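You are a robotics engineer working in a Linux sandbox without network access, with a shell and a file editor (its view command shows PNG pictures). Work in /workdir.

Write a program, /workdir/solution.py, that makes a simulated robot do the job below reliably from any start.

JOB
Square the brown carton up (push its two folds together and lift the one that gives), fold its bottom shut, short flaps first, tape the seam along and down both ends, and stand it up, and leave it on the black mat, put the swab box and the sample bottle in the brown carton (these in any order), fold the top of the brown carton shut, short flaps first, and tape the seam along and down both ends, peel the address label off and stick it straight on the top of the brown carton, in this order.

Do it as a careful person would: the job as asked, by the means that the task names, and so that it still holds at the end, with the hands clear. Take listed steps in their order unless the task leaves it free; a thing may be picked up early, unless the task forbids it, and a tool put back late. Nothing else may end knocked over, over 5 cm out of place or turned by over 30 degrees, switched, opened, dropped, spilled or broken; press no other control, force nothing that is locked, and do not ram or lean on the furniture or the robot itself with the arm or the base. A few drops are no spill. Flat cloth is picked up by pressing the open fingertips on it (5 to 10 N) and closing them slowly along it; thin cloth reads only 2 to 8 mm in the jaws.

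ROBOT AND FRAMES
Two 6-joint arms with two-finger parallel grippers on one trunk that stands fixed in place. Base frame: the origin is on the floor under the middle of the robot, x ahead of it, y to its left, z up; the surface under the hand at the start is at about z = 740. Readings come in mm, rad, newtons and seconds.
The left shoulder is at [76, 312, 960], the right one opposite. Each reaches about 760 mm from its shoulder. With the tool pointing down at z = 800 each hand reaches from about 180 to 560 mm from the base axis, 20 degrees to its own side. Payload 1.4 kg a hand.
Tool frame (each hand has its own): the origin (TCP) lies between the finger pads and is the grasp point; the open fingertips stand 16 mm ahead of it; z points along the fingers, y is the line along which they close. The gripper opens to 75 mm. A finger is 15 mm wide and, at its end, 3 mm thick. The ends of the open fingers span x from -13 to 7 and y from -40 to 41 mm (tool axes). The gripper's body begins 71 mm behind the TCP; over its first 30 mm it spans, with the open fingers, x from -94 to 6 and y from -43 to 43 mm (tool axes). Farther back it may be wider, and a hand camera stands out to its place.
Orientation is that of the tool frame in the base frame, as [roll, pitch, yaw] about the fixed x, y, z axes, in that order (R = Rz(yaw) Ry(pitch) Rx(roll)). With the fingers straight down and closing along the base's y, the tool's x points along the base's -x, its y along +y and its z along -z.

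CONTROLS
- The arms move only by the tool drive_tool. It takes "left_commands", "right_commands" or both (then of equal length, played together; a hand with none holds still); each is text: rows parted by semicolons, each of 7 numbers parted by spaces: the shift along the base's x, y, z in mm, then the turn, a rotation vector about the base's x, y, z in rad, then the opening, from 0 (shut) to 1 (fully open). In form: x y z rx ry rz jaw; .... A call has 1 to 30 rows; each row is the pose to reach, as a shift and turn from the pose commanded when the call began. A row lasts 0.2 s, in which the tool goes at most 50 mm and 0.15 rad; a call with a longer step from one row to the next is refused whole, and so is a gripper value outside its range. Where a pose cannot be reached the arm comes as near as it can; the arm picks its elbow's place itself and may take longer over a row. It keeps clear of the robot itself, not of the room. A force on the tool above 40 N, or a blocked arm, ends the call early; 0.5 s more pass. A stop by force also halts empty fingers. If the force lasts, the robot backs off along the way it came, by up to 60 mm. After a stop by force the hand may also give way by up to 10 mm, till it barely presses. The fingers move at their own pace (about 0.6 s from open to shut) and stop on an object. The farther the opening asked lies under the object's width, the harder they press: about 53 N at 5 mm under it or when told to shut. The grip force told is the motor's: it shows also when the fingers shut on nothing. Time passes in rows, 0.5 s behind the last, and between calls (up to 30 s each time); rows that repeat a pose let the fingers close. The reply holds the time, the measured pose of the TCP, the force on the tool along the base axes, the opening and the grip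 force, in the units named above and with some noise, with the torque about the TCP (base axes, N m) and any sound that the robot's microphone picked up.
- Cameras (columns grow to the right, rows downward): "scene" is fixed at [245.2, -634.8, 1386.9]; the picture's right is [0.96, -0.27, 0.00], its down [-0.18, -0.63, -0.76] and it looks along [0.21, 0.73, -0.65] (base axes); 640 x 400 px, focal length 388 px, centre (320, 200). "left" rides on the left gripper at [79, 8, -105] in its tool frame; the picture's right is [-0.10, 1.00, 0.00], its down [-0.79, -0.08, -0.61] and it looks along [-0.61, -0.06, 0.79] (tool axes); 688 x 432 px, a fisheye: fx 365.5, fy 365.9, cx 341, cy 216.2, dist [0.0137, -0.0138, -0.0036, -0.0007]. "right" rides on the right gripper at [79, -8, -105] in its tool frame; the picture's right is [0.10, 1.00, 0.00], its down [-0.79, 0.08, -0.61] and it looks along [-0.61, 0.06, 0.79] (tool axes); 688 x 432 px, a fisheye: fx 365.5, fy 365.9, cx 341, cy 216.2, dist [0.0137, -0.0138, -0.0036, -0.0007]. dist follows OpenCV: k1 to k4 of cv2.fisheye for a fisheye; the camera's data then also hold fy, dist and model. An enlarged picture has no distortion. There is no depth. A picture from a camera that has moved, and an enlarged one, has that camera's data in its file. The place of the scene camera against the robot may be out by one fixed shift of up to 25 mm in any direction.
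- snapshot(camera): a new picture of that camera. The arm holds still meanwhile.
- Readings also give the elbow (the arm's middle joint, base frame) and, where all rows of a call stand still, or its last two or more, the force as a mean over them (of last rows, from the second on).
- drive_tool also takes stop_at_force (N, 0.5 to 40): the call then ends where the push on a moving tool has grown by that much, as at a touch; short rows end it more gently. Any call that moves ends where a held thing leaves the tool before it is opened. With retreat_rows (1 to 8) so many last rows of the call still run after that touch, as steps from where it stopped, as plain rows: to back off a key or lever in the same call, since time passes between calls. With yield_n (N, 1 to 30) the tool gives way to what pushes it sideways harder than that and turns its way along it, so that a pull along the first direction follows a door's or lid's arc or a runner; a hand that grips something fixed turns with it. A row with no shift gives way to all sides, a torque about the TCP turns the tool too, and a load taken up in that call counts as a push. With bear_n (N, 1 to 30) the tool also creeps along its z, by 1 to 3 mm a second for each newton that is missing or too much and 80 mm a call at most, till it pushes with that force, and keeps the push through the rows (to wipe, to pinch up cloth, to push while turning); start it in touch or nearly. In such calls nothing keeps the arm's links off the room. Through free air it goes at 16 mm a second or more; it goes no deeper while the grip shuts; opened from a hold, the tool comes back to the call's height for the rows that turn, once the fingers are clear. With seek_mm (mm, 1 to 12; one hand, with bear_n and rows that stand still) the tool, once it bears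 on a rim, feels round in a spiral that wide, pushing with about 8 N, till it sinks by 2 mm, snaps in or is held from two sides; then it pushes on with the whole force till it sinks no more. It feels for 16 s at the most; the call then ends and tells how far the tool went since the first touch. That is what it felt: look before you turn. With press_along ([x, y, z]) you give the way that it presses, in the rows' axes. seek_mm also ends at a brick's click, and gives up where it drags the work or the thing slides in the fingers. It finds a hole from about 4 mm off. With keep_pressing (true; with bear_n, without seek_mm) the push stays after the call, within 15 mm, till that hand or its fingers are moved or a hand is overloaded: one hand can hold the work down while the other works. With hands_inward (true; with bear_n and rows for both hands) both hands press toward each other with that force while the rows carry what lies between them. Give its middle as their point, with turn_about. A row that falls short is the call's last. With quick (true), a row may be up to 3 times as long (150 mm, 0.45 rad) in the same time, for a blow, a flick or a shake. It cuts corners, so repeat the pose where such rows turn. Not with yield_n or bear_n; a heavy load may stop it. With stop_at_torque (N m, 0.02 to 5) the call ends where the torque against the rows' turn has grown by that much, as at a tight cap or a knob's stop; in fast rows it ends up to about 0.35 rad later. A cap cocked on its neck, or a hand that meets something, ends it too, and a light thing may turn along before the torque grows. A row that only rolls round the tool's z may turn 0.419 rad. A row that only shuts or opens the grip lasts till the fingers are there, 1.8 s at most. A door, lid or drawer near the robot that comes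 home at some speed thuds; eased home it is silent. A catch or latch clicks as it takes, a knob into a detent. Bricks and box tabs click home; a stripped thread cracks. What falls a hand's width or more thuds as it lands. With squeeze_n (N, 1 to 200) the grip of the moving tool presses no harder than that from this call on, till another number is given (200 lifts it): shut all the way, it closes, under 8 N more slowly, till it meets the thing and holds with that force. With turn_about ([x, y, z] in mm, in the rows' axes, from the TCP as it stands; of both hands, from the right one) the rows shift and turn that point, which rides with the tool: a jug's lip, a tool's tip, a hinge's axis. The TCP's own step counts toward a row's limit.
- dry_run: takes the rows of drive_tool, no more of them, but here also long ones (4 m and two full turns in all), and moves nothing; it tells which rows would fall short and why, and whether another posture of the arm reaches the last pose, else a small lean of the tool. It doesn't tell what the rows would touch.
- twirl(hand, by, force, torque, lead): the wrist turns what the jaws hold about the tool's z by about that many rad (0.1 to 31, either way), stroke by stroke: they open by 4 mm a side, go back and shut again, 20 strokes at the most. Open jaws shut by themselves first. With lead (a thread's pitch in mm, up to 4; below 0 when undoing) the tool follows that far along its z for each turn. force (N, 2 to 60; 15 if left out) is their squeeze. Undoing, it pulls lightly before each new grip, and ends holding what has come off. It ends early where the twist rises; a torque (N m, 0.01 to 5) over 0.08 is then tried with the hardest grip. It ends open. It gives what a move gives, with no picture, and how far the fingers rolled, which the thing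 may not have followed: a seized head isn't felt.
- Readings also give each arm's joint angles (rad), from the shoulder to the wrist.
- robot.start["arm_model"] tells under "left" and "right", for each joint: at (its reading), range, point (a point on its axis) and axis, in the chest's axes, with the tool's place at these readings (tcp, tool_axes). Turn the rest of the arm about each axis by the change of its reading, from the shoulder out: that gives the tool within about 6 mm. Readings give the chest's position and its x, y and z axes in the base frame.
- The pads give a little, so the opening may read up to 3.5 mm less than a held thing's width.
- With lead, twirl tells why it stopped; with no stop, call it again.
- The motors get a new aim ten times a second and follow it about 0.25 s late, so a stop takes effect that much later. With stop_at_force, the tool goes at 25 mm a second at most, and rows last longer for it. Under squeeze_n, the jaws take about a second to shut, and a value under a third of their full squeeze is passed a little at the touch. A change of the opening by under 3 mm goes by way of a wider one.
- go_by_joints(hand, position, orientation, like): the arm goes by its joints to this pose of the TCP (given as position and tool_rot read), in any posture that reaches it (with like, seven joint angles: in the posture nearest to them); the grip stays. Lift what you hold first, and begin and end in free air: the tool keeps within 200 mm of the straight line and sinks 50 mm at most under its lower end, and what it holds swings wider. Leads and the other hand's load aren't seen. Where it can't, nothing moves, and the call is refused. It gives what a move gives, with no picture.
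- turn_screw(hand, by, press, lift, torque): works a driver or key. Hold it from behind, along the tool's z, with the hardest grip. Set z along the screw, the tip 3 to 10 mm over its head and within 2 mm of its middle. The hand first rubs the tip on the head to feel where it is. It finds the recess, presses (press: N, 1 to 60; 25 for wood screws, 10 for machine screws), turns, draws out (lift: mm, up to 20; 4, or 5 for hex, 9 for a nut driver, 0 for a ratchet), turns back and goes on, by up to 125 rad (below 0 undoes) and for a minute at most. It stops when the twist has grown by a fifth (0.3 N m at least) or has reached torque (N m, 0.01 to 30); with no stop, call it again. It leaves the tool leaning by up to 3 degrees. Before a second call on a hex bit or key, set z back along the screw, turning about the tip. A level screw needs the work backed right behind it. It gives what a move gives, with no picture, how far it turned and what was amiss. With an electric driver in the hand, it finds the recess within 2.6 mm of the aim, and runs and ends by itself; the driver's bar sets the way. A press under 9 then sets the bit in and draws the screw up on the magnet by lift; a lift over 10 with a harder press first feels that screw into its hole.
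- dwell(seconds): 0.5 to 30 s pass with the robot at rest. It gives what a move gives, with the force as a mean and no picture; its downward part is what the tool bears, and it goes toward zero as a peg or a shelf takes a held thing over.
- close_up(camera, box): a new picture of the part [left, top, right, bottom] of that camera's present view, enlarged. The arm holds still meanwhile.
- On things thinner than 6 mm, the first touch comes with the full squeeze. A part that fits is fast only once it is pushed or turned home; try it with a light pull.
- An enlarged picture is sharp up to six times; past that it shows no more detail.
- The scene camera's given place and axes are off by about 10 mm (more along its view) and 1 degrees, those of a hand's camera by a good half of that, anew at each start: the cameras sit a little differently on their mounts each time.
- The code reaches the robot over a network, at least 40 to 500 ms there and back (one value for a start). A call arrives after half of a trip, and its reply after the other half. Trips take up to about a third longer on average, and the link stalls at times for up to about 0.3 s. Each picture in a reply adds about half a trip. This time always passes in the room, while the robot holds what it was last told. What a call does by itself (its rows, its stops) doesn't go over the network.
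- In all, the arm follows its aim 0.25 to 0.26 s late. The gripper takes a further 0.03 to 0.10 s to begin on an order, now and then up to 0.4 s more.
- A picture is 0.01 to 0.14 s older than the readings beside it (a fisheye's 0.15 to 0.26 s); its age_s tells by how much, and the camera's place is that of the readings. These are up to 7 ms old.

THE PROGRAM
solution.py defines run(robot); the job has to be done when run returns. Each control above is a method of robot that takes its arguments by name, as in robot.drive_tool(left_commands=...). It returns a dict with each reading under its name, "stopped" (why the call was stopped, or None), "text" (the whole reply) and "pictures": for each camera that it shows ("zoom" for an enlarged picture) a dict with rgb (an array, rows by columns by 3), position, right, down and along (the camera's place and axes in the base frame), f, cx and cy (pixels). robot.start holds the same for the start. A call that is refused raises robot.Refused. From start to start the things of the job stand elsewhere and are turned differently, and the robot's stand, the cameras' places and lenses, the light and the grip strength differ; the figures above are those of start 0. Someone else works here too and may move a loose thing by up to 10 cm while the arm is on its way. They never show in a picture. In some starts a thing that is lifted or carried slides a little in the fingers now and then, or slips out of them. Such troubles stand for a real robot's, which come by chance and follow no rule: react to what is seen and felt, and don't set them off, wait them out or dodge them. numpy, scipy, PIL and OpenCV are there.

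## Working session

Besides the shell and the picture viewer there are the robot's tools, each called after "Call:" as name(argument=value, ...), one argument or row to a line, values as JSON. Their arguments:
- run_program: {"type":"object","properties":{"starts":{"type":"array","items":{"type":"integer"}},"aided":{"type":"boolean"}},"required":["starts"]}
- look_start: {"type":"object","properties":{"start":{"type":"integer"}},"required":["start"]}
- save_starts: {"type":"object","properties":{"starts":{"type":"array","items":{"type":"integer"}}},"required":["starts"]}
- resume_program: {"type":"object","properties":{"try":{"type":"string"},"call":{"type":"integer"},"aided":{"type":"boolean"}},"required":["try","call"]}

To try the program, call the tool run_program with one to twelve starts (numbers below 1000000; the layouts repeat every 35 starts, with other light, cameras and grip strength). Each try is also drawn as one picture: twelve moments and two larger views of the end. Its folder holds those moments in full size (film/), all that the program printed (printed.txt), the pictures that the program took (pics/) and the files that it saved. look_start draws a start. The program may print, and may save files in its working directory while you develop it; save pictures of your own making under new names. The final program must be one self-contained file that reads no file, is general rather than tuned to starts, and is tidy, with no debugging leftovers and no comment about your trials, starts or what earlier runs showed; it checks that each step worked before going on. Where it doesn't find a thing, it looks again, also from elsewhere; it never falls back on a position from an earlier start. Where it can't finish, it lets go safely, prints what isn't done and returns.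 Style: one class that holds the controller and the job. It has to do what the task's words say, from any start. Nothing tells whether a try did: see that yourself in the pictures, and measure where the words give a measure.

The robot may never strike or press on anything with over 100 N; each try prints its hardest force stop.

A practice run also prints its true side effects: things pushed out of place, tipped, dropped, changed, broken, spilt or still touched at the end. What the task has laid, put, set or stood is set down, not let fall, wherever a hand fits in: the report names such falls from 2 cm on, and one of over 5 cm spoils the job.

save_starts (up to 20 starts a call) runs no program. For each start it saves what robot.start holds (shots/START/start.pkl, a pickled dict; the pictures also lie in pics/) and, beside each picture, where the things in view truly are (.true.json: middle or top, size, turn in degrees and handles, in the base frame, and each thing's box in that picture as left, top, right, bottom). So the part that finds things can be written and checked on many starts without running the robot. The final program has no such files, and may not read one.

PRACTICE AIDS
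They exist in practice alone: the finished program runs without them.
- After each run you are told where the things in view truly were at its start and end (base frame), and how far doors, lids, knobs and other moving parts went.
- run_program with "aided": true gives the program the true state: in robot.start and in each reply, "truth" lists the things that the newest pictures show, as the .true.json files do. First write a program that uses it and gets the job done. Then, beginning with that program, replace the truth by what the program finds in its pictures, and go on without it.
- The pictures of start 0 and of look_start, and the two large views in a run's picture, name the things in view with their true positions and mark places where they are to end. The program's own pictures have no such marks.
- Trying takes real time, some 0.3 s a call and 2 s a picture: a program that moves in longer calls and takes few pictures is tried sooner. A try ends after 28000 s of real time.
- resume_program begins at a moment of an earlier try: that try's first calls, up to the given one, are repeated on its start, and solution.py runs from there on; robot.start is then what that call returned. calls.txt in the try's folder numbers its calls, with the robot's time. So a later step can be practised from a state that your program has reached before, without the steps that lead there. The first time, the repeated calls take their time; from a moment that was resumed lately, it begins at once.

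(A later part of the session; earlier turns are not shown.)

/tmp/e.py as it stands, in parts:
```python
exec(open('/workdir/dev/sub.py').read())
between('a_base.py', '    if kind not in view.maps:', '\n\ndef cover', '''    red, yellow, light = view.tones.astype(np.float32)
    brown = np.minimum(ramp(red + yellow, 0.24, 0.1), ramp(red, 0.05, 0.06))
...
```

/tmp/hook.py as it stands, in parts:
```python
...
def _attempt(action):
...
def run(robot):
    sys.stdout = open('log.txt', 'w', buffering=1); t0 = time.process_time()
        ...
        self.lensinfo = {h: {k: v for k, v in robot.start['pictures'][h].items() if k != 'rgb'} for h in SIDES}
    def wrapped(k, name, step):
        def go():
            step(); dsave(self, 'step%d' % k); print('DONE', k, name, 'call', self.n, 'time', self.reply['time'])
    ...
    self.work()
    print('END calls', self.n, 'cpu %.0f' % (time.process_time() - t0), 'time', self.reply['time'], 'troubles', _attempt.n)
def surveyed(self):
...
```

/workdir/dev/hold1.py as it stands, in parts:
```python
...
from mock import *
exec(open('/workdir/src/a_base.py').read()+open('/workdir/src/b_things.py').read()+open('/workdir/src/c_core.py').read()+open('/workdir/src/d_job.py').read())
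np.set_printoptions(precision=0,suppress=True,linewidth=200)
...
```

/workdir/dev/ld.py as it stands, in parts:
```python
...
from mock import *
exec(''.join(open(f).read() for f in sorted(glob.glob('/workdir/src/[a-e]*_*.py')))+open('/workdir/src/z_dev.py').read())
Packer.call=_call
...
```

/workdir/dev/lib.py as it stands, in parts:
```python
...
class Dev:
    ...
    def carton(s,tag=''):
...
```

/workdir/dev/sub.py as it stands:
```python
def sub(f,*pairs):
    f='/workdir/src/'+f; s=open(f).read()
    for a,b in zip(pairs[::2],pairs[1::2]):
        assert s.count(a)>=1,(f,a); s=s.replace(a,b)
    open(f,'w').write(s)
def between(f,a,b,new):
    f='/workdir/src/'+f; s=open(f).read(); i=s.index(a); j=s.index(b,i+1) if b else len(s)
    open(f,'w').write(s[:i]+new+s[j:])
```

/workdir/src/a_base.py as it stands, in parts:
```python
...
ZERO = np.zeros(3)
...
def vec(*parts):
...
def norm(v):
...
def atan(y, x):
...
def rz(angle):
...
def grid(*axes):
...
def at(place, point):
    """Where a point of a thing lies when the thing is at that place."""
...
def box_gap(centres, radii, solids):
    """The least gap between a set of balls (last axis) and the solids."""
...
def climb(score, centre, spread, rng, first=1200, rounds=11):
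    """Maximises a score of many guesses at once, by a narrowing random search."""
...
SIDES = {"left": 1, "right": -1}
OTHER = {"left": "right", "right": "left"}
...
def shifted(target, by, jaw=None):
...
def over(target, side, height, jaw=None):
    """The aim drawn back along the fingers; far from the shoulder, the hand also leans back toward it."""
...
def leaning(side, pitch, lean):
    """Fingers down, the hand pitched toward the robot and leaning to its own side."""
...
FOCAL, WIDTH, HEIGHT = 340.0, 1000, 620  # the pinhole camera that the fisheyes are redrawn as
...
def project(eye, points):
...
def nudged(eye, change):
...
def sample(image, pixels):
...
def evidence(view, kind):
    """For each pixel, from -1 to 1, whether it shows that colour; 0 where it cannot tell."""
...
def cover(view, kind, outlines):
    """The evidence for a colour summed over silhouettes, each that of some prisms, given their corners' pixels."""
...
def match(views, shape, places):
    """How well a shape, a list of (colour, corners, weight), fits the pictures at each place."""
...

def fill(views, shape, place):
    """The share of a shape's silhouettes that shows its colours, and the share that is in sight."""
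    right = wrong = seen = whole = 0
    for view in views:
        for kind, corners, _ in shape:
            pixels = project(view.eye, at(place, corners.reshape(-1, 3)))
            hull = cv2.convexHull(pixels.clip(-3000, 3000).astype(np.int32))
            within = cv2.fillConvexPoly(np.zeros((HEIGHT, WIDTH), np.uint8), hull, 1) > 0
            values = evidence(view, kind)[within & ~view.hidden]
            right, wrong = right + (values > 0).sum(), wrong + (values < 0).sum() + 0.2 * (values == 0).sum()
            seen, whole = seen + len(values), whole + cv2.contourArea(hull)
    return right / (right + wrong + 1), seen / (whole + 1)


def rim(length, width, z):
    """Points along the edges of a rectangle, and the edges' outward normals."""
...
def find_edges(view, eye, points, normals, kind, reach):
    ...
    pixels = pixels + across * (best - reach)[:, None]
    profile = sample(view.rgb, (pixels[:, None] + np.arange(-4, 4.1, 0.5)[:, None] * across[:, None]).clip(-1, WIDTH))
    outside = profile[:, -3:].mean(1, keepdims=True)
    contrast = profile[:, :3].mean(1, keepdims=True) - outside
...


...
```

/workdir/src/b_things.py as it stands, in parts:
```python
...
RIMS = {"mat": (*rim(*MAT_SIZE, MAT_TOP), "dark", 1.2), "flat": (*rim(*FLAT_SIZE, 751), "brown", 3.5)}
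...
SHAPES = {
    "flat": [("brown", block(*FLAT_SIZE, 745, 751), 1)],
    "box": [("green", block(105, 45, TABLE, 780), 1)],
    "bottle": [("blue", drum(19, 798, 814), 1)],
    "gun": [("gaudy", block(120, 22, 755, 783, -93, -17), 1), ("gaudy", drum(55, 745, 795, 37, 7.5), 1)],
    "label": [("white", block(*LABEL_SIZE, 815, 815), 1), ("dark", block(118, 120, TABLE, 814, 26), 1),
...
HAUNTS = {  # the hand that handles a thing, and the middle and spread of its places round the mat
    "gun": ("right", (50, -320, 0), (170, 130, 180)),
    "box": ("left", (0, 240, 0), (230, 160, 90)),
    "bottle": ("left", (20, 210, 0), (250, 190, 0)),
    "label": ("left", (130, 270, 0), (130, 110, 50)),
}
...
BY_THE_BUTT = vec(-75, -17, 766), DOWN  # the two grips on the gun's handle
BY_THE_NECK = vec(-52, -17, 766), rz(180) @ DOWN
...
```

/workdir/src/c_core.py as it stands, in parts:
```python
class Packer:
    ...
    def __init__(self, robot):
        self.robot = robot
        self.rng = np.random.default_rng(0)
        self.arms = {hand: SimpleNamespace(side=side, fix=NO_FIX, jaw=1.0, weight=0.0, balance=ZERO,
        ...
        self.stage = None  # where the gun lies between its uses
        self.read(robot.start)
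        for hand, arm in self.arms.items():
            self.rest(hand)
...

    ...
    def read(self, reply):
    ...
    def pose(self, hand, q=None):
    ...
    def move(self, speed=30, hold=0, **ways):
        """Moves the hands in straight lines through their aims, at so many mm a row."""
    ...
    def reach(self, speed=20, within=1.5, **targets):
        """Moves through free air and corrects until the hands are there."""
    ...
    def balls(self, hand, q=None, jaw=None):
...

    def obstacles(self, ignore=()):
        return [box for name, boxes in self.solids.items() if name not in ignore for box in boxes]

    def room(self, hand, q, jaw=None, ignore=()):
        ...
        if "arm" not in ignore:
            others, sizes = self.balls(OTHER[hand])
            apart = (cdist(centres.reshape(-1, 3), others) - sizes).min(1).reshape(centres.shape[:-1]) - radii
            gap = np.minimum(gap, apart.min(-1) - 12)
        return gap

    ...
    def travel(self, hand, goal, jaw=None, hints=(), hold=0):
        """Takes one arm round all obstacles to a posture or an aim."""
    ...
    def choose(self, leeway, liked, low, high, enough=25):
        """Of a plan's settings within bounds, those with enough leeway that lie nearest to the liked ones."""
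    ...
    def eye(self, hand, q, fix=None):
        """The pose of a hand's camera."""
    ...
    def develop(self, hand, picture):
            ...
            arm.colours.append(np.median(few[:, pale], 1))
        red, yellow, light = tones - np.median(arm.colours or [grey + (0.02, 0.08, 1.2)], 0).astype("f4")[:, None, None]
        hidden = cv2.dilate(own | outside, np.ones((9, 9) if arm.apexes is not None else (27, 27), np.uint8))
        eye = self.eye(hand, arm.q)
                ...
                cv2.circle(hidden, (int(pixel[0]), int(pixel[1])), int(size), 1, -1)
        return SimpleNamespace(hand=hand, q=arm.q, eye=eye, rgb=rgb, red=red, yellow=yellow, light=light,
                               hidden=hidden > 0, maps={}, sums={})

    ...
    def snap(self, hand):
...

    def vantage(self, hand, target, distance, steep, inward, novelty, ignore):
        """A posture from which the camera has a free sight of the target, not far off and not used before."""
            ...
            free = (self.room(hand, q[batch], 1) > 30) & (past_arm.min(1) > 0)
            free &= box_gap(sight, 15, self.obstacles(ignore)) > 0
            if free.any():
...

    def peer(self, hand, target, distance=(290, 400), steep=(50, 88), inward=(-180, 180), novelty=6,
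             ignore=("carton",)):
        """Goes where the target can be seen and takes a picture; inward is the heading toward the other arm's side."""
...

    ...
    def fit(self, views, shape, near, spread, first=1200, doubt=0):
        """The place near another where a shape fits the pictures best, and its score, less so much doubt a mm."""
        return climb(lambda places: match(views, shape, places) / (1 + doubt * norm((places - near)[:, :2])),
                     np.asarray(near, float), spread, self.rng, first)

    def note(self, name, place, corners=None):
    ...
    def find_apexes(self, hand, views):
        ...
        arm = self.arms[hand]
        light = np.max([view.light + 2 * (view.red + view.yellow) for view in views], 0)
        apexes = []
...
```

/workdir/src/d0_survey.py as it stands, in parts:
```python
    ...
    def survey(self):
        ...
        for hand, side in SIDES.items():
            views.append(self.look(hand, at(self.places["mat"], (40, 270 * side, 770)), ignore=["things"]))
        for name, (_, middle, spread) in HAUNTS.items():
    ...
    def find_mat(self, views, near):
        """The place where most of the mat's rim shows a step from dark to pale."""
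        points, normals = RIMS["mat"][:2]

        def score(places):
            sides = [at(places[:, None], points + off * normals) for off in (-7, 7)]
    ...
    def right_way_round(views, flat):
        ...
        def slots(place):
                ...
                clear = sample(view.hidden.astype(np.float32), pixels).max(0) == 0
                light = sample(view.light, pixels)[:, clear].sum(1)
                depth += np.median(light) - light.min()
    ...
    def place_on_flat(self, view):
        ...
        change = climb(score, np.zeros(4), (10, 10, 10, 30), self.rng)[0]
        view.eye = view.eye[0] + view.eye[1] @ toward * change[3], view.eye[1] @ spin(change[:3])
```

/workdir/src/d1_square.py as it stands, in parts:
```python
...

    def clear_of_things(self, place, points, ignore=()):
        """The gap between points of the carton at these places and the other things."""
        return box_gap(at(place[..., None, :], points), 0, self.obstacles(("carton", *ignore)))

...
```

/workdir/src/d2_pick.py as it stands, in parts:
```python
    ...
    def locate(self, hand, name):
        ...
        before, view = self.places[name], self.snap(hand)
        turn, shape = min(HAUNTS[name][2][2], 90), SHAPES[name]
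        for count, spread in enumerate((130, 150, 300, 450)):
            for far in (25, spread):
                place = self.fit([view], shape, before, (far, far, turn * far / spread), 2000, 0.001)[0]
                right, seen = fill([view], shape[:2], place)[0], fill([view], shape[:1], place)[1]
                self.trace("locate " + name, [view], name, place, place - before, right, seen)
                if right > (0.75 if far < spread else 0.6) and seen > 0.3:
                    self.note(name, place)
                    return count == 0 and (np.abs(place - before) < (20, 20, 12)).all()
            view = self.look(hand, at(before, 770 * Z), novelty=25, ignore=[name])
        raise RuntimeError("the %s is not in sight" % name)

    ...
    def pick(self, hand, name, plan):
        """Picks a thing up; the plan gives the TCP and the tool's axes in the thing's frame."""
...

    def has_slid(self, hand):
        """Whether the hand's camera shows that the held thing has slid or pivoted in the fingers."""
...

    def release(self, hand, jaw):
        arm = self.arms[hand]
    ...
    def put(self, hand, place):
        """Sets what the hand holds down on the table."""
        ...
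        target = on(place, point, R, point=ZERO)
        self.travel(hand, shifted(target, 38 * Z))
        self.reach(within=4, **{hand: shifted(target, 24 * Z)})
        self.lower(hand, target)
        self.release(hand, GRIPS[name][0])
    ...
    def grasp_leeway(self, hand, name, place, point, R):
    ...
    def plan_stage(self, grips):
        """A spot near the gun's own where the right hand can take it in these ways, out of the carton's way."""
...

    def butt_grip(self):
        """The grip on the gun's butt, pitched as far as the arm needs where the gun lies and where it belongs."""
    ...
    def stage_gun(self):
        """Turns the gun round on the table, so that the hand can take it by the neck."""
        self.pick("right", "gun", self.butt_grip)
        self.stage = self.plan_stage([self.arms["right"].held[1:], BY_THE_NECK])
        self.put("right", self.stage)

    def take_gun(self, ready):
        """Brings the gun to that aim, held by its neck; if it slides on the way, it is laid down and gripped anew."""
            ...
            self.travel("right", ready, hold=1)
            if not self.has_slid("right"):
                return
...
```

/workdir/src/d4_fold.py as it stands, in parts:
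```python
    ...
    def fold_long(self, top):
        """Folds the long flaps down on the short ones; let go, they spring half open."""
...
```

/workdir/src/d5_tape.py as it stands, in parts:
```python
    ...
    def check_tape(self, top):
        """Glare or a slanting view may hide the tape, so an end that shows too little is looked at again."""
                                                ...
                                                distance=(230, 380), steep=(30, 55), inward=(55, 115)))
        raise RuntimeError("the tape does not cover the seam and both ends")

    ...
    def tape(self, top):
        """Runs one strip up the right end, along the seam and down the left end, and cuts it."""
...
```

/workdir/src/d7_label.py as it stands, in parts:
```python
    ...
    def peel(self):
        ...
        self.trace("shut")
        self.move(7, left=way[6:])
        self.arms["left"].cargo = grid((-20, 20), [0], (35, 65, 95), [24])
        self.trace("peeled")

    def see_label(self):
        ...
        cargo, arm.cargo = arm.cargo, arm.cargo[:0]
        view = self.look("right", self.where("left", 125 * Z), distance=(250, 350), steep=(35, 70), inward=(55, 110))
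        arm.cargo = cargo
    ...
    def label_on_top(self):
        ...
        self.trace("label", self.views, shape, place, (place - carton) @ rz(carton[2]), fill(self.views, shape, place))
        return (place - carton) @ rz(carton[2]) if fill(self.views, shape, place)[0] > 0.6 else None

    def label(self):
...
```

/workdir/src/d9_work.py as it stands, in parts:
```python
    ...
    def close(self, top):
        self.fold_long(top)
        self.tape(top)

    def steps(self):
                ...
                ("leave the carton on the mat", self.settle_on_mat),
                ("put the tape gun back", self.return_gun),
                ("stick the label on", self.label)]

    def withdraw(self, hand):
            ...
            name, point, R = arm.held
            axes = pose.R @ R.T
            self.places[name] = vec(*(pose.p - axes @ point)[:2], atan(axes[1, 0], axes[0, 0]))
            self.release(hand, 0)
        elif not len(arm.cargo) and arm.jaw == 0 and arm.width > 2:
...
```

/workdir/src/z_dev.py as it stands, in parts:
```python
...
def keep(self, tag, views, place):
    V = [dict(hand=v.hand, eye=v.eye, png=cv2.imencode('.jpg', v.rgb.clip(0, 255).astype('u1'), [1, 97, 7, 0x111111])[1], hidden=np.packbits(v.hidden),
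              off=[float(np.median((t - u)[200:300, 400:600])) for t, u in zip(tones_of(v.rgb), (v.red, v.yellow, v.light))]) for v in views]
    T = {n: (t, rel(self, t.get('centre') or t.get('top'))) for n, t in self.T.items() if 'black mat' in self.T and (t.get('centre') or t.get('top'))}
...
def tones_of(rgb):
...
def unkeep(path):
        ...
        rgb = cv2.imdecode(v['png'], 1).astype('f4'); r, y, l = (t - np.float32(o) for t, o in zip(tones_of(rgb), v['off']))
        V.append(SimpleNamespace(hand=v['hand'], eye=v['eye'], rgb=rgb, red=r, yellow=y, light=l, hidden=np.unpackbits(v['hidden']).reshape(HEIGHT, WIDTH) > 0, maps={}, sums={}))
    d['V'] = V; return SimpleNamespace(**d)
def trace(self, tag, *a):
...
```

```bash
cd /workdir && cat >> /tmp/e.py <<'EOF'
between('a_base.py', 'def fill(', '\n\ndef rim', '''def fill(views, shape, place):
    """The least share of a shape's parts that shows the part's colour, and the share of the first that is in sight."""
    counts = np.zeros((len(shape), 4))
    for view in views:
        taken = view.hidden
        for count, (kind, corners, _) in zip(counts, shape):
            pixels = project(view.eye, at(place, corners.reshape(-1, 3)))
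            hull = cv2.convexHull(pixels.clip(-3000, 3000).astype(np.int32))
            within = cv2.fillConvexPoly(np.zeros((HEIGHT, WIDTH), np.uint8), hull, 1) > 0
            values = evidence(view, kind)[within & ~taken]
            count += (values > 0).sum(), (values < 0).sum() + (values == 0).sum() / 5, len(values), cv2.contourArea(hull)
            taken = taken | within
    right, wrong, seen, whole = counts.T
    return (right / (right + wrong + 1)).min(), seen[0] / (whole[0] + 1)
''')
sub('a_base.py', '''    profile = sample(view.rgb, (pixels[:, None] + np.arange(-4, 4.1, 0.5)[:, None] * across[:, None]).clip(-1, WIDTH))
''', '''    line = (pixels[:, None] + np.arange(-4, 4.1, 0.5)[:, None] * across[:, None]).clip(-1, WIDTH)
    profile = sample(view.rgb, line).astype(float)
''')
sub('c_core.py', '''        red, yellow, light = tones - np.median(arm.colours or [grey + (0.02, 0.08, 1.2)], 0).astype("f4")[:, None, None]
''', '''        tones -= np.median(arm.colours or [grey + (0.02, 0.08, 1.2)], 0)[:, None, None]
''', '''rgb=rgb, red=red, yellow=yellow, light=light,
                               hidden=hidden > 0, maps={}, sums={})''', '''rgb=rgb.round().astype(np.uint8),
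                               tones=tones.astype(np.float16), hidden=hidden > 0, sums={})''',
'[view.light + 2 * (view.red + view.yellow) for view in views]', '[np.tensordot(vec(2, 2, 1), view.tones, 1) for view in views]',
'''        return climb(lambda places: match(views, shape, places) / (1 + doubt * norm((places - near)[:, :2])),
                     np.asarray(near, float), spread, self.rng, first)
''', '''        best = climb(lambda places: match(views, shape, places) / (1 + doubt * norm((places - near)[:, :2])),
                     np.asarray(near, float), spread, self.rng, first)
        for view in views:
            view.sums.clear()
        return best
''', 'def vantage(self, hand, target, distance, steep, inward, novelty, ignore):', 'def vantage(self, hand, target, distance, steep, inward, novelty):',
'''        others, sizes = self.balls(OTHER[hand])
        for batch''', '''        others, sizes = self.balls(OTHER[hand])
        screens = [box for box in self.obstacles() if box_gap(target[None], 25, [box]) > 0]
        for batch''', 'box_gap(sight, 15, self.obstacles(ignore))', 'box_gap(sight, 15, screens)',
'''novelty=6,
             ignore=("carton",)):''', 'novelty=6):', 'novelty, ignore)', 'novelty)')
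sub('d0_survey.py', '''novelty=25,
                                 ignore=["things"])''', 'novelty=25)', ', ignore=["things"]))', '))',
'sample(view.light, pixels)', 'sample(view.tones[2].astype(np.float32), pixels)',
'''        points, normals = RIMS["mat"][:2]
''', '''        points, normals = RIMS["mat"][:2]
        darks = [evidence(view, "dark") for view in views]
''', '''            for view in views:
                inner, outer = (sample(evidence(view, "dark"), project''', '''            for view, dark in zip(views, darks):
                inner, outer = (sample(dark, project''',
'''        view.eye = view.eye[0] + view.eye[1] @ toward''', '''        view.sums.clear()
        view.eye = view.eye[0] + view.eye[1] @ toward''')
sub('d1_square.py', 'def clear_of_things(self, place, points, ignore=()):', 'def clear_of_things(self, place, points):', 'self.obstacles(("carton", *ignore))', 'self.obstacles(["carton"])')
sub('d2_pick.py', ', novelty=25, ignore=[name])', ', novelty=25)', ', ignore=())', ')',
'min(HAUNTS[name][2][2], 90)', 'HAUNTS[name][2][2]',
'fill([view], shape[:2], place)[0], fill([view], shape[:1], place)[1]', 'fill([view], shape[:2], place)',
'(0.75 if far < spread else 0.6)', '(0.7 if far < spread else 0.55)', '(far, far, turn * far / spread)', '(far, far, turn if far == spread else turn / 8)')
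between('d2_pick.py', '    def has_slid', '    def release', '''    def has_slid(self):
        """Whether the right camera shows that the gun's roll has shifted against the fingers."""
        arm, view = self.arms["right"], self.snap("right")
        _, point, R = arm.held
        eye, (kind, roll, _) = nudged(arm.mount, arm.fix[12:]), SHAPES["gun"][1]
        shift = climb(lambda shifts: cover(view, kind, project(eye, (roll - point) @ R + shifts[:, None, None])),
                      ZERO, (30, 0, 40), self.rng)[0]
        view.eye = eye  # dev
        self.trace("held gun", [view], [(kind, (roll - point) @ R + shift, 1)], ZERO, shift)
        return norm(shift) > 13

    def lower(self, hand, target):
        """Lowers the held thing until it stands, which comes early if it has slid in the fingers."""
        for height in (36, 29, 22, 15, 9, 3, -2):
            self.move(6, 1, **{hand: shifted(target, height * Z)})
            lag = self.lag(hand, ZERO)[2]
            if lag < -8:
                self.trace("plan", "lower", height, lag)
                self.move(6, 1, **{hand: shifted(target, (height - lag - 4) * Z)})
                return

''')
sub('d2_pick.py', '''        self.travel(hand, shifted(target, 38 * Z))
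        self.reach(within=4, **{hand: shifted(target, 24 * Z)})
''', '''        hover = over(shifted(target, 35 * Z), SIDES[hand], 25)
        self.travel(hand, hover)
        self.reach(within=4, **{hand: hover})
''', 'self.has_slid("right")', 'self.has_slid()')
between('d2_pick.py', '    def butt_grip', '    def take_gun', '''    def butt_grip(self, *places):
        """The grip on the gun's butt, pitched as far as the arm needs where the gun lies and at these places."""
        def grip(pitch):
            return BY_THE_BUTT[0], leaning(-1, pitch, 0)

        def leeway(pitch):
            return np.min([self.grasp_leeway("right", "gun", place, *grip(pitch))
                           for place in (self.places["gun"], *places)], 0)

        return grip(self.choose(leeway, [0], [-55], [55], 15)[0][0])

    def stage_gun(self):
        """Turns the gun round on the table, so that the hand can take it by the neck."""
        self.pick("right", "gun", self.butt_grip)
        self.stage = self.plan_stage([self.arms["right"].held[1:], BY_THE_NECK])
        self.put("right", self.stage)

''')
sub('d2_pick.py', '''        self.pick("right", "gun", self.butt_grip)
        self.put("right", self.homes''', '''        self.pick("right", "gun", lambda: self.butt_grip(self.homes["gun"]))
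        self.put("right", self.homes''')
sub('d5_tape.py', '''        self.put("right", self.stage)
        self.check_tape(top)
''', '''        self.taped = top
        self.put("right", self.stage)
''', '''        raise RuntimeError("the tape does not cover''', '''        self.taped = None
        raise RuntimeError("the tape does not cover''')
sub('c_core.py', '''        self.read(robot.start)
''', '''        self.taped = None  # the height of the seam that has got its tape last
        self.read(robot.start)
''')
sub('d9_work.py', '''        self.fold_long(top)
        self.tape(top)
''', '''        if self.taped != top:
            self.fold_long(top)
            self.tape(top)
        self.check_tape(top)
''', '''                ("put the tape gun back", self.return_gun),
                ("stick the label on", self.label)]''', '''                ("stick the label on", self.label),
                ("put the tape gun back", self.return_gun)]''',
'''            axes = pose.R @ R.T
            self.places[name] = vec(*(pose.p - axes @ point)[:2], atan(axes[1, 0], axes[0, 0]))
''', '''            axes = pose.R @ R.T
            self.places[name] = vec(*(pose.p - axes @ (point * (1, 1, 0)))[:2], atan(axes[1, 0], axes[0, 0]))
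''')
sub('d7_label.py', '''        self.move(7, left=way[6:])
        self.arms["left"].cargo = grid((-20, 20), [0], (35, 65, 95), [24])
''', '''        self.arms["left"].cargo = grid((-20, 20), [0], (35, 65, 95), [24])
        self.move(7, left=way[6:])
''', '''        return (place - carton) @ rz(carton[2]) if fill(self.views, shape, place)[0] > 0.6 else None
''', '''        off = (place - carton) @ rz(carton[2])
        return off if fill(self.views, shape, place)[0] > 0.6 and (np.abs(off[:2]) < (45, 60)).all() else None
''', 'steep=(35, 70), inward=(55, 110)', 'steep=(45, 75), inward=(55, 110)')
sub('z_dev.py', "for t, u in zip(tones_of(v.rgb), (v.red, v.yellow, v.light))", "for t, u in zip(tones_of(v.rgb.astype('f4')), v.tones.astype('f4'))",
"rgb=rgb, red=r, yellow=y, light=l,", "rgb=rgb.astype('u1'), tones=np.array([r, y, l], 'f2'),", "'held gun'", "'held gun'") if False else sub('z_dev.py', "for t, u in zip(tones_of(v.rgb), (v.red, v.yellow, v.light))", "for t, u in zip(tones_of(v.rgb.astype('f4')), v.tones.astype('f4'))",
"rgb=rgb, red=r, yellow=y, light=l,", "rgb=rgb.astype('u1'), tones=np.array([r, y, l], 'f2'),", "self.robot = robot\n", "self.robot = robot; self.taped = d.get('taped')\n")
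sub('hook.py', "'troubles', _attempt.n)", "'troubles', _attempt.n, 'MB', __import__('resource').getrusage(0).ru_maxrss // 1024)")
EOF
python3 /tmp/e.py && cat > /tmp/t.py <<'EOF'
exec(open('/workdir/dev/ld.py').read())
rng=np.random.default_rng(0)
point,R=BY_THE_NECK; kind,roll,_=SHAPES['gun'][1]
for r in ('086_start8','087_start8','088_start0','088_start2','088_start4','088_start7','088_start11','088_start13'):
    o=[]
    for f in sorted(glob.glob('/workdir/runs/%s/k*held_gun.pkl'%r)):
        v=unkeep(f).V[0]
        s=climb(lambda s: cover(v,kind,project(v.eye,(roll-point)@R+s[:,None,None])),ZERO,(30,0,40),rng)[0]; o.append('%d,%d'%(s[0],s[2]))
    print(r,*o)
for name in ('gun','box','bottle','label'):
    print(name)
    for r in ('088_start0','088_start2','088_start4','088_start7','088_start11','088_start13'):
        o=[]
        for f in sorted(glob.glob('/workdir/runs/%s/k*locate_%s.pkl'%(r,name)),key=lambda f:int(f.split('/k')[-1].split('_')[0]))[:12]:
            d=unkeep(f); o.append('%.2f/%.1f'%fill(d.V,SHAPES[name][:2],d.place))
        print('  ',*o)
EOF
python3 /tmp/t.py
```

```text
086_start8 -3,26
087_start8 1,-3 0,0
088_start0 -3,2 2,5 -4,2
088_start2 -16,71
088_start4 -3,-1 -3,0
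088_start7 0,2 0,3
088_start11 -3,1 -4,1
088_start13 -5,3 -6,2 -7,1 -6,2 -5,2 0,-3 -1,-1 -5,3 -2,2 -4,3 -1,-1 3,33 -4,4 -6,2 -5,8 -5,3 -6,2 -6,2 -4,4 -7,6 -6,2 -1,-2
gun
   0.95/0.8 0.95/0.8 0.88/1.0 0.79/1.0 0.90/1.0 0.79/1.0 0.91/1.0 0.77/1.0 0.91/0.8 0.93/0.8 0.96/0.8
   0.96/0.9 0.97/0.9 0.76/1.0 0.52/1.0
   0.96/0.8 0.96/0.9 0.91/1.0 0.76/1.0 0.91/1.0 0.76/1.0 0.92/0.9 0.93/0.9 0.94/0.9
   0.95/0.8 0.95/0.9 0.74/1.0 0.54/1.0 0.72/1.0 0.50/1.0 0.97/0.8 0.96/0.9 0.96/0.9
   0.94/0.7 0.96/0.8 0.86/1.0 0.85/1.0 0.86/1.0 0.89/1.0
   0.95/0.8 0.94/0.8 0.91/1.0 0.70/1.0 0.92/1.0 0.73/1.0 0.89/1.0 0.75/1.0 0.90/1.0 0.75/1.0 0.90/1.0 0.74/1.0
box
   0.92/0.9 0.90/1.0 0.90/0.8 0.92/0.9
  
   0.91/0.8 0.90/1.0
   0.91/0.9 0.90/0.9
   0.90/0.9 0.89/1.0
   0.90/0.8 0.91/0.9
bottle
   0.88/1.0 0.90/1.0
  
   0.87/1.0 0.89/1.0
   0.90/1.0 0.90/1.0
   0.86/1.0 0.88/1.0
   0.85/1.0 0.86/1.0
label
   0.87/1.0 0.87/1.0
  
   0.83/1.0 0.01/1.0 0.86/1.0 0.86/1.0 0.83/1.0 0.01/1.0 0.75/1.0 0.75/1.0 0.83/1.0 0.02/1.0 0.78/1.0 0.78/1.0
   0.82/1.0 0.01/1.0 0.76/1.0 0.76/1.0 0.82/1.0 0.82/1.0 0.83/1.0 0.01/1.0 0.85/1.0 0.86/1.0 0.83/1.0 0.01/1.0
  
   0.86/1.0 0.86/1.0 0.77/1.0 0.77/1.0 0.82/1.0 0.82/1.0 0.83/1.0 0.83/1.0 0.85/1.0 0.85/1.0 0.80/1.0 0.80/1.0
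```

```bash
cd /workdir && cat > /tmp/e.py <<'EOF'
exec(open('/workdir/dev/sub.py').read())
sub('a_base.py', '(right / (right + wrong + 1)).min()', '(right / (right + wrong + 1)).mean()', 'The least share of a shape\'s parts that shows the part\'s colour, and the share of the first that is in sight.', 'The mean share of a shape\'s parts that shows their colours, and the share of the first that is in sight.')
sub('d2_pick.py', '(0.7 if far < spread else 0.55)', '(0.68 if far < spread else 0.58)')
sub('hook.py', "    def wrapped(", "    PREP\n    def wrapped(")
EOF
python3 /tmp/e.py && sed -i 's|^sed "1s.*|sed -e "1s\|.*\|RESUME, FIRST, LAST = $P, $F, ${3:-99}\|" -e "s\|PREP\|${PREP:-pass}\|" src/hook.py > /tmp/hook.py; ./build /tmp/hook.py|' res && tail -1 res && PREP="self.read(robot.start); self.rest('left'); self.rest('right'); self.take('right', 'gun', *BY_THE_NECK); self.arms['right'].jaw = self.arms['left'].jaw = 0; self.taped = TOP; self.note('carton', vec(452, -62, 6), SHUT); self.recover()" ./res 088_start11 12
```

```text
sed -e "1s|.*|RESUME, FIRST, LAST = $P, $F, ${3:-99}|" -e "s|PREP|${PREP:-pass}|" src/hook.py > /tmp/hook.py; ./build /tmp/hook.py
088_start11 call 300
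2230 solution.py
```

Call:
resume_program(
  try="088_start11",
  call=391,
  aided=true,
)

```text
start 11: the program ran to its end; ended at 1166 s after 86 calls; force stops 0; side effects: none; picture: runs/089_start11/film.png
truly, at the start (base frame, mm): brown carton middle [509.0, -41.0, 744.0], turned -118.0 degrees; black mat top [485.0, -50.0, 742.0], turned -90.0 degrees; swab box middle [504.0, 236.0, 760.0], turned 103.0 degrees; brown carton inside top [470.0, -20.0, 815.0], turned -118.0 degrees; sample bottle middle [418.0, 257.0, 777.0], turned -122.0 degrees; address label middle [618.0, 231.0, 815.0], turned -97.0 degrees; brown carton back bottom flap middle [367.0, -123.0, 753.0], turned to 0.0 degrees (shut 90.0, open 0.0); brown carton right bottom flap middle [356.0, -152.0, 746.0], turned to -0.0 degrees (shut 90.0, open 0.0); brown carton back wall middle [443.0, -164.0, 753.0], turned to 178.0 degrees (shut 90.0, open 0.0); brown carton right wall middle [429.0, -191.0, 746.0], turned to 2.0 degrees (shut 90.0, open 0.0); brown carton front bottom flap middle [433.0, 0.0, 744.0], turned to 0.0 degrees (shut 90.0, open 0.0); brown carton left bottom flap middle [450.0, 25.0, 750.0], turned to 0.0 degrees (shut 90.0, open 0.0); brown carton back top flap middle [519.0, -205.0, 753.0], turned to 0.0 degrees (shut 90.0, open 0.0); brown carton right top flap middle [501.0, -230.0, 746.0], turned to -0.0 degrees (shut 90.0, open 0.0); brown carton left wall middle [523.0, -14.0, 750.0], turned to 2.0 degrees (shut 90.0, open 0.0); brown carton front top flap middle [585.0, -82.0, 744.0], turned to 0.0 degrees (shut 90.0, open 0.0)
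truly, at the end (base frame, mm): brown carton middle [522.0, -46.0, 794.0], turned -84.0 degrees; address label middle [450.0, -60.0, 847.0], turned -174.0 degrees; brown carton right top flap middle [456.0, -122.0, 841.0], turned to 90.0 degrees (shut 90.0, open 0.0); brown carton right wall middle [461.0, -158.0, 794.0], turned to 87.3 degrees (shut 90.0, open 0.0); brown carton back top flap middle [415.0, -63.0, 845.0], turned to 90.3 degrees (shut 90.0, open 0.0); brown carton back wall middle [380.0, -67.0, 794.0], turned to 92.7 degrees (shut 90.0, open 0.0); green tea towel middle [458.0, -526.0, 757.0]; brown carton front top flap middle [487.0, -49.0, 845.0], turned to 90.3 degrees (shut 90.0, open 0.0); brown carton left wall middle [441.0, 45.0, 794.0], turned to 87.3 degrees (shut 90.0, open 0.0); brown carton left top flap middle [446.0, 10.0, 841.0], turned to 90.0 degrees (shut 90.0, open 0.0)
truly, parts that move: brown carton back bottom flap turns from 90 (shut) to 0 (open) degrees: 0 at the start, 0 to 90.4 on the way, 90 at the end; brown carton right bottom flap turns from 90 (shut) to 0 (open) degrees: -0 at the start, -0 to 148.9 on the way, 89.7 at the end; brown carton back wall turns from 90 (shut) to 0 (open) degrees: 178 at the start, 45 to 178 on the way, 92.7 at the end; brown carton right wall turns from 90 (shut) to 0 (open) degrees: 2 at the start, 2 to 135 on the way, 87.3 at the end; brown carton front bottom flap turns from 90 (shut) to 0 (open) degrees: 0 at the start, 0 to 90.4 on the way, 90 at the end; brown carton left bottom flap turns from 90 (shut) to 0 (open) degrees: 0 at the start, 0 to 150.5 on the way, 89.7 at the end; brown carton back top flap turns from 90 (shut) to 0 (open) degrees: 0 at the start, -0.2 to 90.4 on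 the way, 90.3 at the end; brown carton right top flap turns from 90 (shut) to 0 (open) degrees: -0 at the start, -0 to 148.5 on the way, 90 at the end
```

```bash
cd /workdir; ./logs | sed 's/C[=~].*//' | cut -c1-130
```

```text
== 089_start11
309 locate gun (680 -213 123) (38 40 21) 0.5 1.0 
309 locate gun (786 -245 239) (143 8 137) 0.8 1.0 
313 see (449 -68 5) 0 (467) (0.9 1.0) 
313 plan tape (204 44 40)
DONE 12 fold and tape the long top flaps call 313 time 1046.9
DONE 13 leave the carton on the mat call 313 time 1046.9
317 see (448 -69 4) 0 (417) (0.9 1.0) 
317 label (519 -172 17) (65 -108 14) (0.0 0.3) 
318 plan (59 5 -17) 12
321 locate label (627 220 -8) (1.0 -3 -0.4) 0.9 1.0 
326 at label l(583 207 816) F(-1 0 1) r(212 -334 977) F(0 0 1) 
327 half l(583 208 821) F(0 0 -1) r(212 -334 977) F(1 0 1) 
328 shut l(585 208 825) F(0 0 2) r(212 -334 977) F(0 0 1) 
329 peeled l(607 206 965) F(4 0 -1) r(211 -334 977) F(1 1 0) 
334 held label (0.0 0.0 0.0) (-15 97 5 -12) 1.0 
338 label down l(431 -34 858) F(0 0 0) r(450 -144 918) F(-1 0 -1) 
345 label free l(426 40 881) F(2 0 -1) r(449 -95 891) F(0 0 -2) 
356 see (449 -67 4) 0 (388) (0.8 0.9) 
356 label (447 -71 4) (-3.0 -4 0.6) (0.9 1.0) 
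DONE 14 stick the label on call 356 time 1137.4
TROUBLE pick<return_gun RuntimeError('there is no room to grip the gun')
TROUBLE pick<return_gun RuntimeError('there is no room to grip the gun')
TROUBLE pick<return_gun RuntimeError('there is no room to grip the gun')
TROUBLE pick<return_gun RuntimeError('there is no room to grip the gun')
TROUBLE pick<return_gun RuntimeError('there is no room to grip the gun')
TROUBLE pick<return_gun<give_up RuntimeError('there is no room to grip the gun')
Not done: put the tape gun back
END calls 386 cpu 6 time 1165.9 troubles 6 MB 169
```

```bash
cd /workdir && grep -E "^(13[0-9]|140) see" runs/088_start2/log.txt | cut -c1-60; PREP="self.read(robot.start); self.rest('left'); self.rest('right'); self.take('right', 'gun', *BY_THE_NECK); self.arms['right'].jaw = 0; self.note('carton', vec(470, -70, 4), flapped(BOTTOM, (52, 52, 90, 90))); self.recover()" ./res 088_start2 6 6
```

```text
136 see (466 -70 4) 4 (503 576 606 594 654 632) (1.0 0.8) C=
088_start2 call 111
2230 solution.py
```

Call:
resume_program(
  try="088_start2",
  call=150,
  aided=true,
)

```text
start 2: the program ran to its end; ended at 685 s after 122 calls; force stops 0; side effects: none; picture: runs/090_start2/film.png
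truly, at the start (base frame, mm): black mat top [485.0, 0.0, 742.0], turned -90.0 degrees; swab box middle [448.0, 270.0, 760.0], turned -179.0 degrees; brown carton inside top [435.0, 70.0, 815.0], turned -90.0 degrees; sample bottle middle [358.0, 228.0, 777.0], turned -94.0 degrees; address label middle [640.0, 275.0, 815.0], turned -90.0 degrees; brown carton back bottom flap middle [394.0, -70.0, 753.0], turned to 0.0 degrees (shut 90.0, open 0.0); brown carton front bottom flap middle [394.0, 70.0, 744.0], turned to 0.0 degrees (shut 90.0, open 0.0); brown carton left bottom flap middle [398.0, 100.0, 750.0], turned to 0.0 degrees (shut 90.0, open 0.0); brown carton back wall middle [480.0, -70.0, 753.0], turned to 178.0 degrees (shut 90.0, open 0.0); brown carton right wall middle [480.0, -100.0, 746.0], turned to 2.0 degrees (shut 90.0, open 0.0); brown carton left wall middle [480.0, 100.0, 750.0], turned to 2.0 degrees (shut 90.0, open 0.0); brown carton back top flap middle [566.0, -70.0, 753.0], turned to 0.0 degrees (shut 90.0, open 0.0); brown carton front top flap middle [566.0, 70.0, 744.0], turned to 0.0 degrees (shut 90.0, open 0.0); brown carton left top flap middle [562.0, 100.0, 750.0], turned to 0.0 degrees (shut 90.0, open 0.0); red tape gun middle [514.0, -296.0, 769.0], turned 10.0 degrees; label feeder middle [666.0, 275.0, 777.0], turned -90.0 degrees
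truly, at the end (base frame, mm): brown carton middle [407.0, -72.0, 863.0], turned -85.0 degrees; swab box middle [448.0, 270.0, 760.0], turned -179.0 degrees; brown carton inside top [479.0, -66.0, 908.0], turned -85.0 degrees; sample bottle middle [358.0, 228.0, 777.0], turned -94.0 degrees; address label middle [640.0, 275.0, 815.0], turned -90.0 degrees; red tape gun middle [392.0, -257.0, 769.0], turned -44.0 degrees; brown carton right wall middle [488.0, -168.0, 863.0], turned to 90.0 degrees (shut 90.0, open 0.0); brown carton right bottom flap middle [484.0, -132.0, 910.0], turned to 90.5 degrees (shut 90.0, open 0.0); brown carton front bottom flap middle [443.0, -69.0, 914.0], turned to 90.4 degrees (shut 90.0, open 0.0); green tea towel middle [458.0, -476.0, 757.0]; brown carton right top flap middle [487.0, -168.0, 781.0], turned to 0.3 degrees (shut 90.0, open 0.0); brown carton front top flap middle [407.0, -72.0, 777.0], turned to -0.9 degrees (shut 90.0, open 0.0); brown carton back bottom flap middle [515.0, -63.0, 914.0], turned to 90.2 degrees (shut 90.0, open 0.0); brown carton left wall middle [471.0, 35.0, 863.0], turned to 90.0 degrees (shut 90.0, open 0.0); brown carton left bottom flap middle [474.0, 0.0, 910.0], turned to 90.5 degrees (shut 90.0, open 0.0); brown carton left top flap middle [471.0, 35.0, 781.0], turned to 0.0 degrees (shut 90.0, open 0.0)
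truly, parts that move: brown carton back bottom flap turns from 90 (shut) to 0 (open) degrees: 0 at the start, 0 to 90.3 on the way, 90.2 at the end; brown carton front bottom flap turns from 90 (shut) to 0 (open) degrees: 0 at the start, 0 to 90.4 on the way, 90.4 at the end; brown carton left bottom flap turns from 90 (shut) to 0 (open) degrees: 0 at the start, 0 to 150.5 on the way, 90.5 at the end; brown carton back wall turns from 90 (shut) to 0 (open) degrees: 178 at the start, 45 to 178 on the way, 90 at the end; brown carton right wall turns from 90 (shut) to 0 (open) degrees: 2 at the start, 2 to 135 on the way, 90 at the end; brown carton left wall turns from 90 (shut) to 0 (open) degrees: 2 at the start, 2 to 135 on the way, 90 at the end; brown carton back top flap turns from 90 (shut) to 0 (open) degrees: 0 at the start, -0.3 to 4.2 on the way, 1.8 at the end; brown carton front top flap turns from 90 (shut) to 0 (open) degrees: 0 at the start, -2.6 to 0.7 on the way, -0.9 at the end
```

```bash
cd /workdir; G='TROUBLE|END|lower|gun|tape|^   \[' ./logs | sed 's/C[=~].*//' | cut -c1-130; PREP="self.read(robot.start); self.rest('left'); self.rest('right'); self.arms['left'].jaw = 0; self.arms['left'].cargo = grid((-20, 20), [0], (35, 65, 95), [24]); self.recover()" ./res 088_start7 15 15; sed -i 's/^RESUME, FIRST, LAST = \(.*\), 15, 15$/RESUME, FIRST, LAST = \1, 14, 14/' solution.py; grep ^RESUME solution.py
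```

```text
== 090_start2
124 plan lower 22 -9
128 put gun (382 -259 -43) l(211 324 981) F(0 -1 1) r(326 -234 819) F(-2 0 -2) 
140 locate gun (373 -253 -41) (-9 6 1.6) 0.8 1.0 
142 locate gun (373 -253 -41) (0.0 0.2 0.2) 0.7 1.0 
146 grip gun 22 11 l(212 323 980) F(1 0 0) r(323 -234 751) F(0 0 2) 
150 held gun (0.0 0.0 0.0) (4 0.0 39) 
165 put gun (382 -259 -43) l(212 323 980) F(0 0 0) r(314 -229 814) F(1 1 -2) 
167 locate gun (380 -258 -42) (-1.9 0.6 1.3) 0.9 1.0 
169 locate gun (380 -257 -41) (-0.4 1.6 0.3) 0.7 1.0 
172 grip gun 22 11 l(212 323 980) F(-1 0 0) r(331 -236 749) F(0 -1 1) 
176 held gun (0.0 0.0 0.0) (-2.2 0.0 1.1) 
   [209] heard: snap
221 put gun (382 -259 -43) l(231 377 1014) F(0 0 0) r(333 -238 817) F(1 0 -3) 
225 plan tape (204 44 0)
227 plan tape (206 44 10)
229 plan tape (206 44 44)
DONE 6 fold and tape the long bottom flaps call 229 time 676.2
END calls 233 cpu 9 time 685.1 troubles 0 MB 201
088_start7 call 412
2230 solution.py
RESUME, FIRST, LAST = '/workdir/runs/088_start7/step14.pkl', 14, 14
```

Call:
resume_program(
  try="088_start7",
  call=499,
  aided=true,
)

```text
start 7: the program ran to its end; ended at 1410 s after 32 calls; force stops 0; side effects: none; picture: runs/091_start7/film.png
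truly, at the start (base frame, mm): brown carton middle [402.0, -6.0, 744.0], turned -91.0 degrees; black mat top [385.0, 0.0, 742.0], turned -90.0 degrees; swab box middle [379.0, 278.0, 760.0], turned 112.0 degrees; brown carton inside top [357.0, -5.0, 815.0], turned -91.0 degrees; sample bottle middle [251.0, 243.0, 777.0], turned -80.0 degrees; address label middle [564.0, 248.0, 815.0], turned -73.0 degrees; brown carton back bottom flap middle [313.0, -144.0, 753.0], turned to 0.0 degrees (shut 90.0, open 0.0); brown carton front bottom flap middle [316.0, -4.0, 744.0], turned to 0.0 degrees (shut 90.0, open 0.0); brown carton left bottom flap middle [320.0, 26.0, 750.0], turned to 0.0 degrees (shut 90.0, open 0.0); brown carton back wall middle [400.0, -146.0, 753.0], turned to 178.0 degrees (shut 90.0, open 0.0); brown carton left wall middle [403.0, 24.0, 750.0], turned to 2.0 degrees (shut 90.0, open 0.0); brown carton back top flap middle [486.0, -147.0, 753.0], turned to 0.0 degrees (shut 90.0, open 0.0); brown carton left top flap middle [485.0, 23.0, 750.0], turned to 0.0 degrees (shut 90.0, open 0.0); brown carton front top flap middle [488.0, -7.0, 744.0], turned to 0.0 degrees (shut 90.0, open 0.0); label feeder middle [588.0, 256.0, 777.0], turned -73.0 degrees; red tape gun middle [466.0, -333.0, 769.0], turned 0.0 degrees
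truly, at the end (base frame, mm): brown carton middle [509.0, -55.0, 794.0], turned -85.0 degrees; black mat top [385.0, 0.0, 742.0], turned -90.0 degrees; address label middle [438.0, -70.0, 847.0], turned -174.0 degrees; green tea towel middle [358.0, -476.0, 757.0]; brown carton right top flap middle [443.0, -131.0, 841.0], turned to 90.9 degrees (shut 90.0, open 0.0); brown carton right wall middle [448.0, -166.0, 794.0], turned to 87.5 degrees (shut 90.0, open 0.0); brown carton back top flap middle [402.0, -71.0, 845.0], turned to 90.3 degrees (shut 90.0, open 0.0); red tape gun middle [464.0, -334.0, 769.0], turned 1.0 degrees; brown carton back wall middle [367.0, -75.0, 794.0], turned to 92.5 degrees (shut 90.0, open 0.0); brown carton front top flap middle [474.0, -58.0, 845.0], turned to 90.3 degrees (shut 90.0, open 0.0); brown carton left wall middle [428.0, 37.0, 794.0], turned to 87.5 degrees (shut 90.0, open 0.0); brown carton left top flap middle [433.0, 1.0, 841.0], turned to 90.0 degrees (shut 90.0, open 0.0); red cloth middle [327.0, -662.0, 757.0]; label feeder middle [588.0, 256.0, 777.0], turned -72.0 degrees
truly, parts that move: brown carton back bottom flap turns from 90 (shut) to 0 (open) degrees: 0 at the start, 0 to 90.4 on the way, 90 at the end; brown carton front bottom flap turns from 90 (shut) to 0 (open) degrees: 0 at the start, 0 to 90.4 on the way, 90 at the end; brown carton left bottom flap turns from 90 (shut) to 0 (open) degrees: 0 at the start, 0 to 149.7 on the way, 89.7 at the end; brown carton back wall turns from 90 (shut) to 0 (open) degrees: 178 at the start, 45 to 178 on the way, 92.5 at the end; brown carton left wall turns from 90 (shut) to 0 (open) degrees: 2 at the start, 2 to 135 on the way, 87.5 at the end; brown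 carton back top flap turns from 90 (shut) to 0 (open) degrees: 0 at the start, -0.3 to 90.4 on the way, 90.3 at the end; brown carton left top flap turns from 90 (shut) to 0 (open) degrees: 0 at the start, -1.2 to 136.4 on the way, 90 at the end; brown carton front top flap turns from 90 (shut) to 0 (open) degrees: 0 at the start, -1.5 to 90.4 on the way, 90.3 at the end
```

```bash
cd /workdir; ./logs | sed 's/C[=~].*L (/L (/; s/C[=~].*//' | cut -c1-150
```

```text
== 091_start7
420 held label (0.0 0.0 0.0) (-0.5 96 3 -7) 1.0 L (442 -85 919) y-178 t42 (883 955)
424 label down l(440 -28 859) F(-1 0 1) r(446 -138 918) F(-1 -1 0) L (443 -70 856) y-175 t1 (846 866)
430 label free l(434 47 882) F(0 0 -2) r(442 -91 893) F(0 1 -2) L (443 -68 847) y-174 t0 (846 847)
440 see (444 -61 6) 0 (371) (0.8 1.0) L (443 -68 847) y-174 t0 (846 847)
440 label (443 -67 5) (-2.1 -5 -0.3) (0.9 1.0) L (443 -68 847) y-174 t0 (846 847)
DONE 14 stick the label on call 440 time 1403.0
END calls 444 cpu 1 time 1410.1 troubles 0 MB 161
```

```bash
cd /workdir && cp -r src backup/src_1500 && ./res -; (while true; do free -m | awk '/Mem/{print $3}'; sleep 60; done > /tmp/mem.log 2>&1 &) 
```

```text
2230 solution.py
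```

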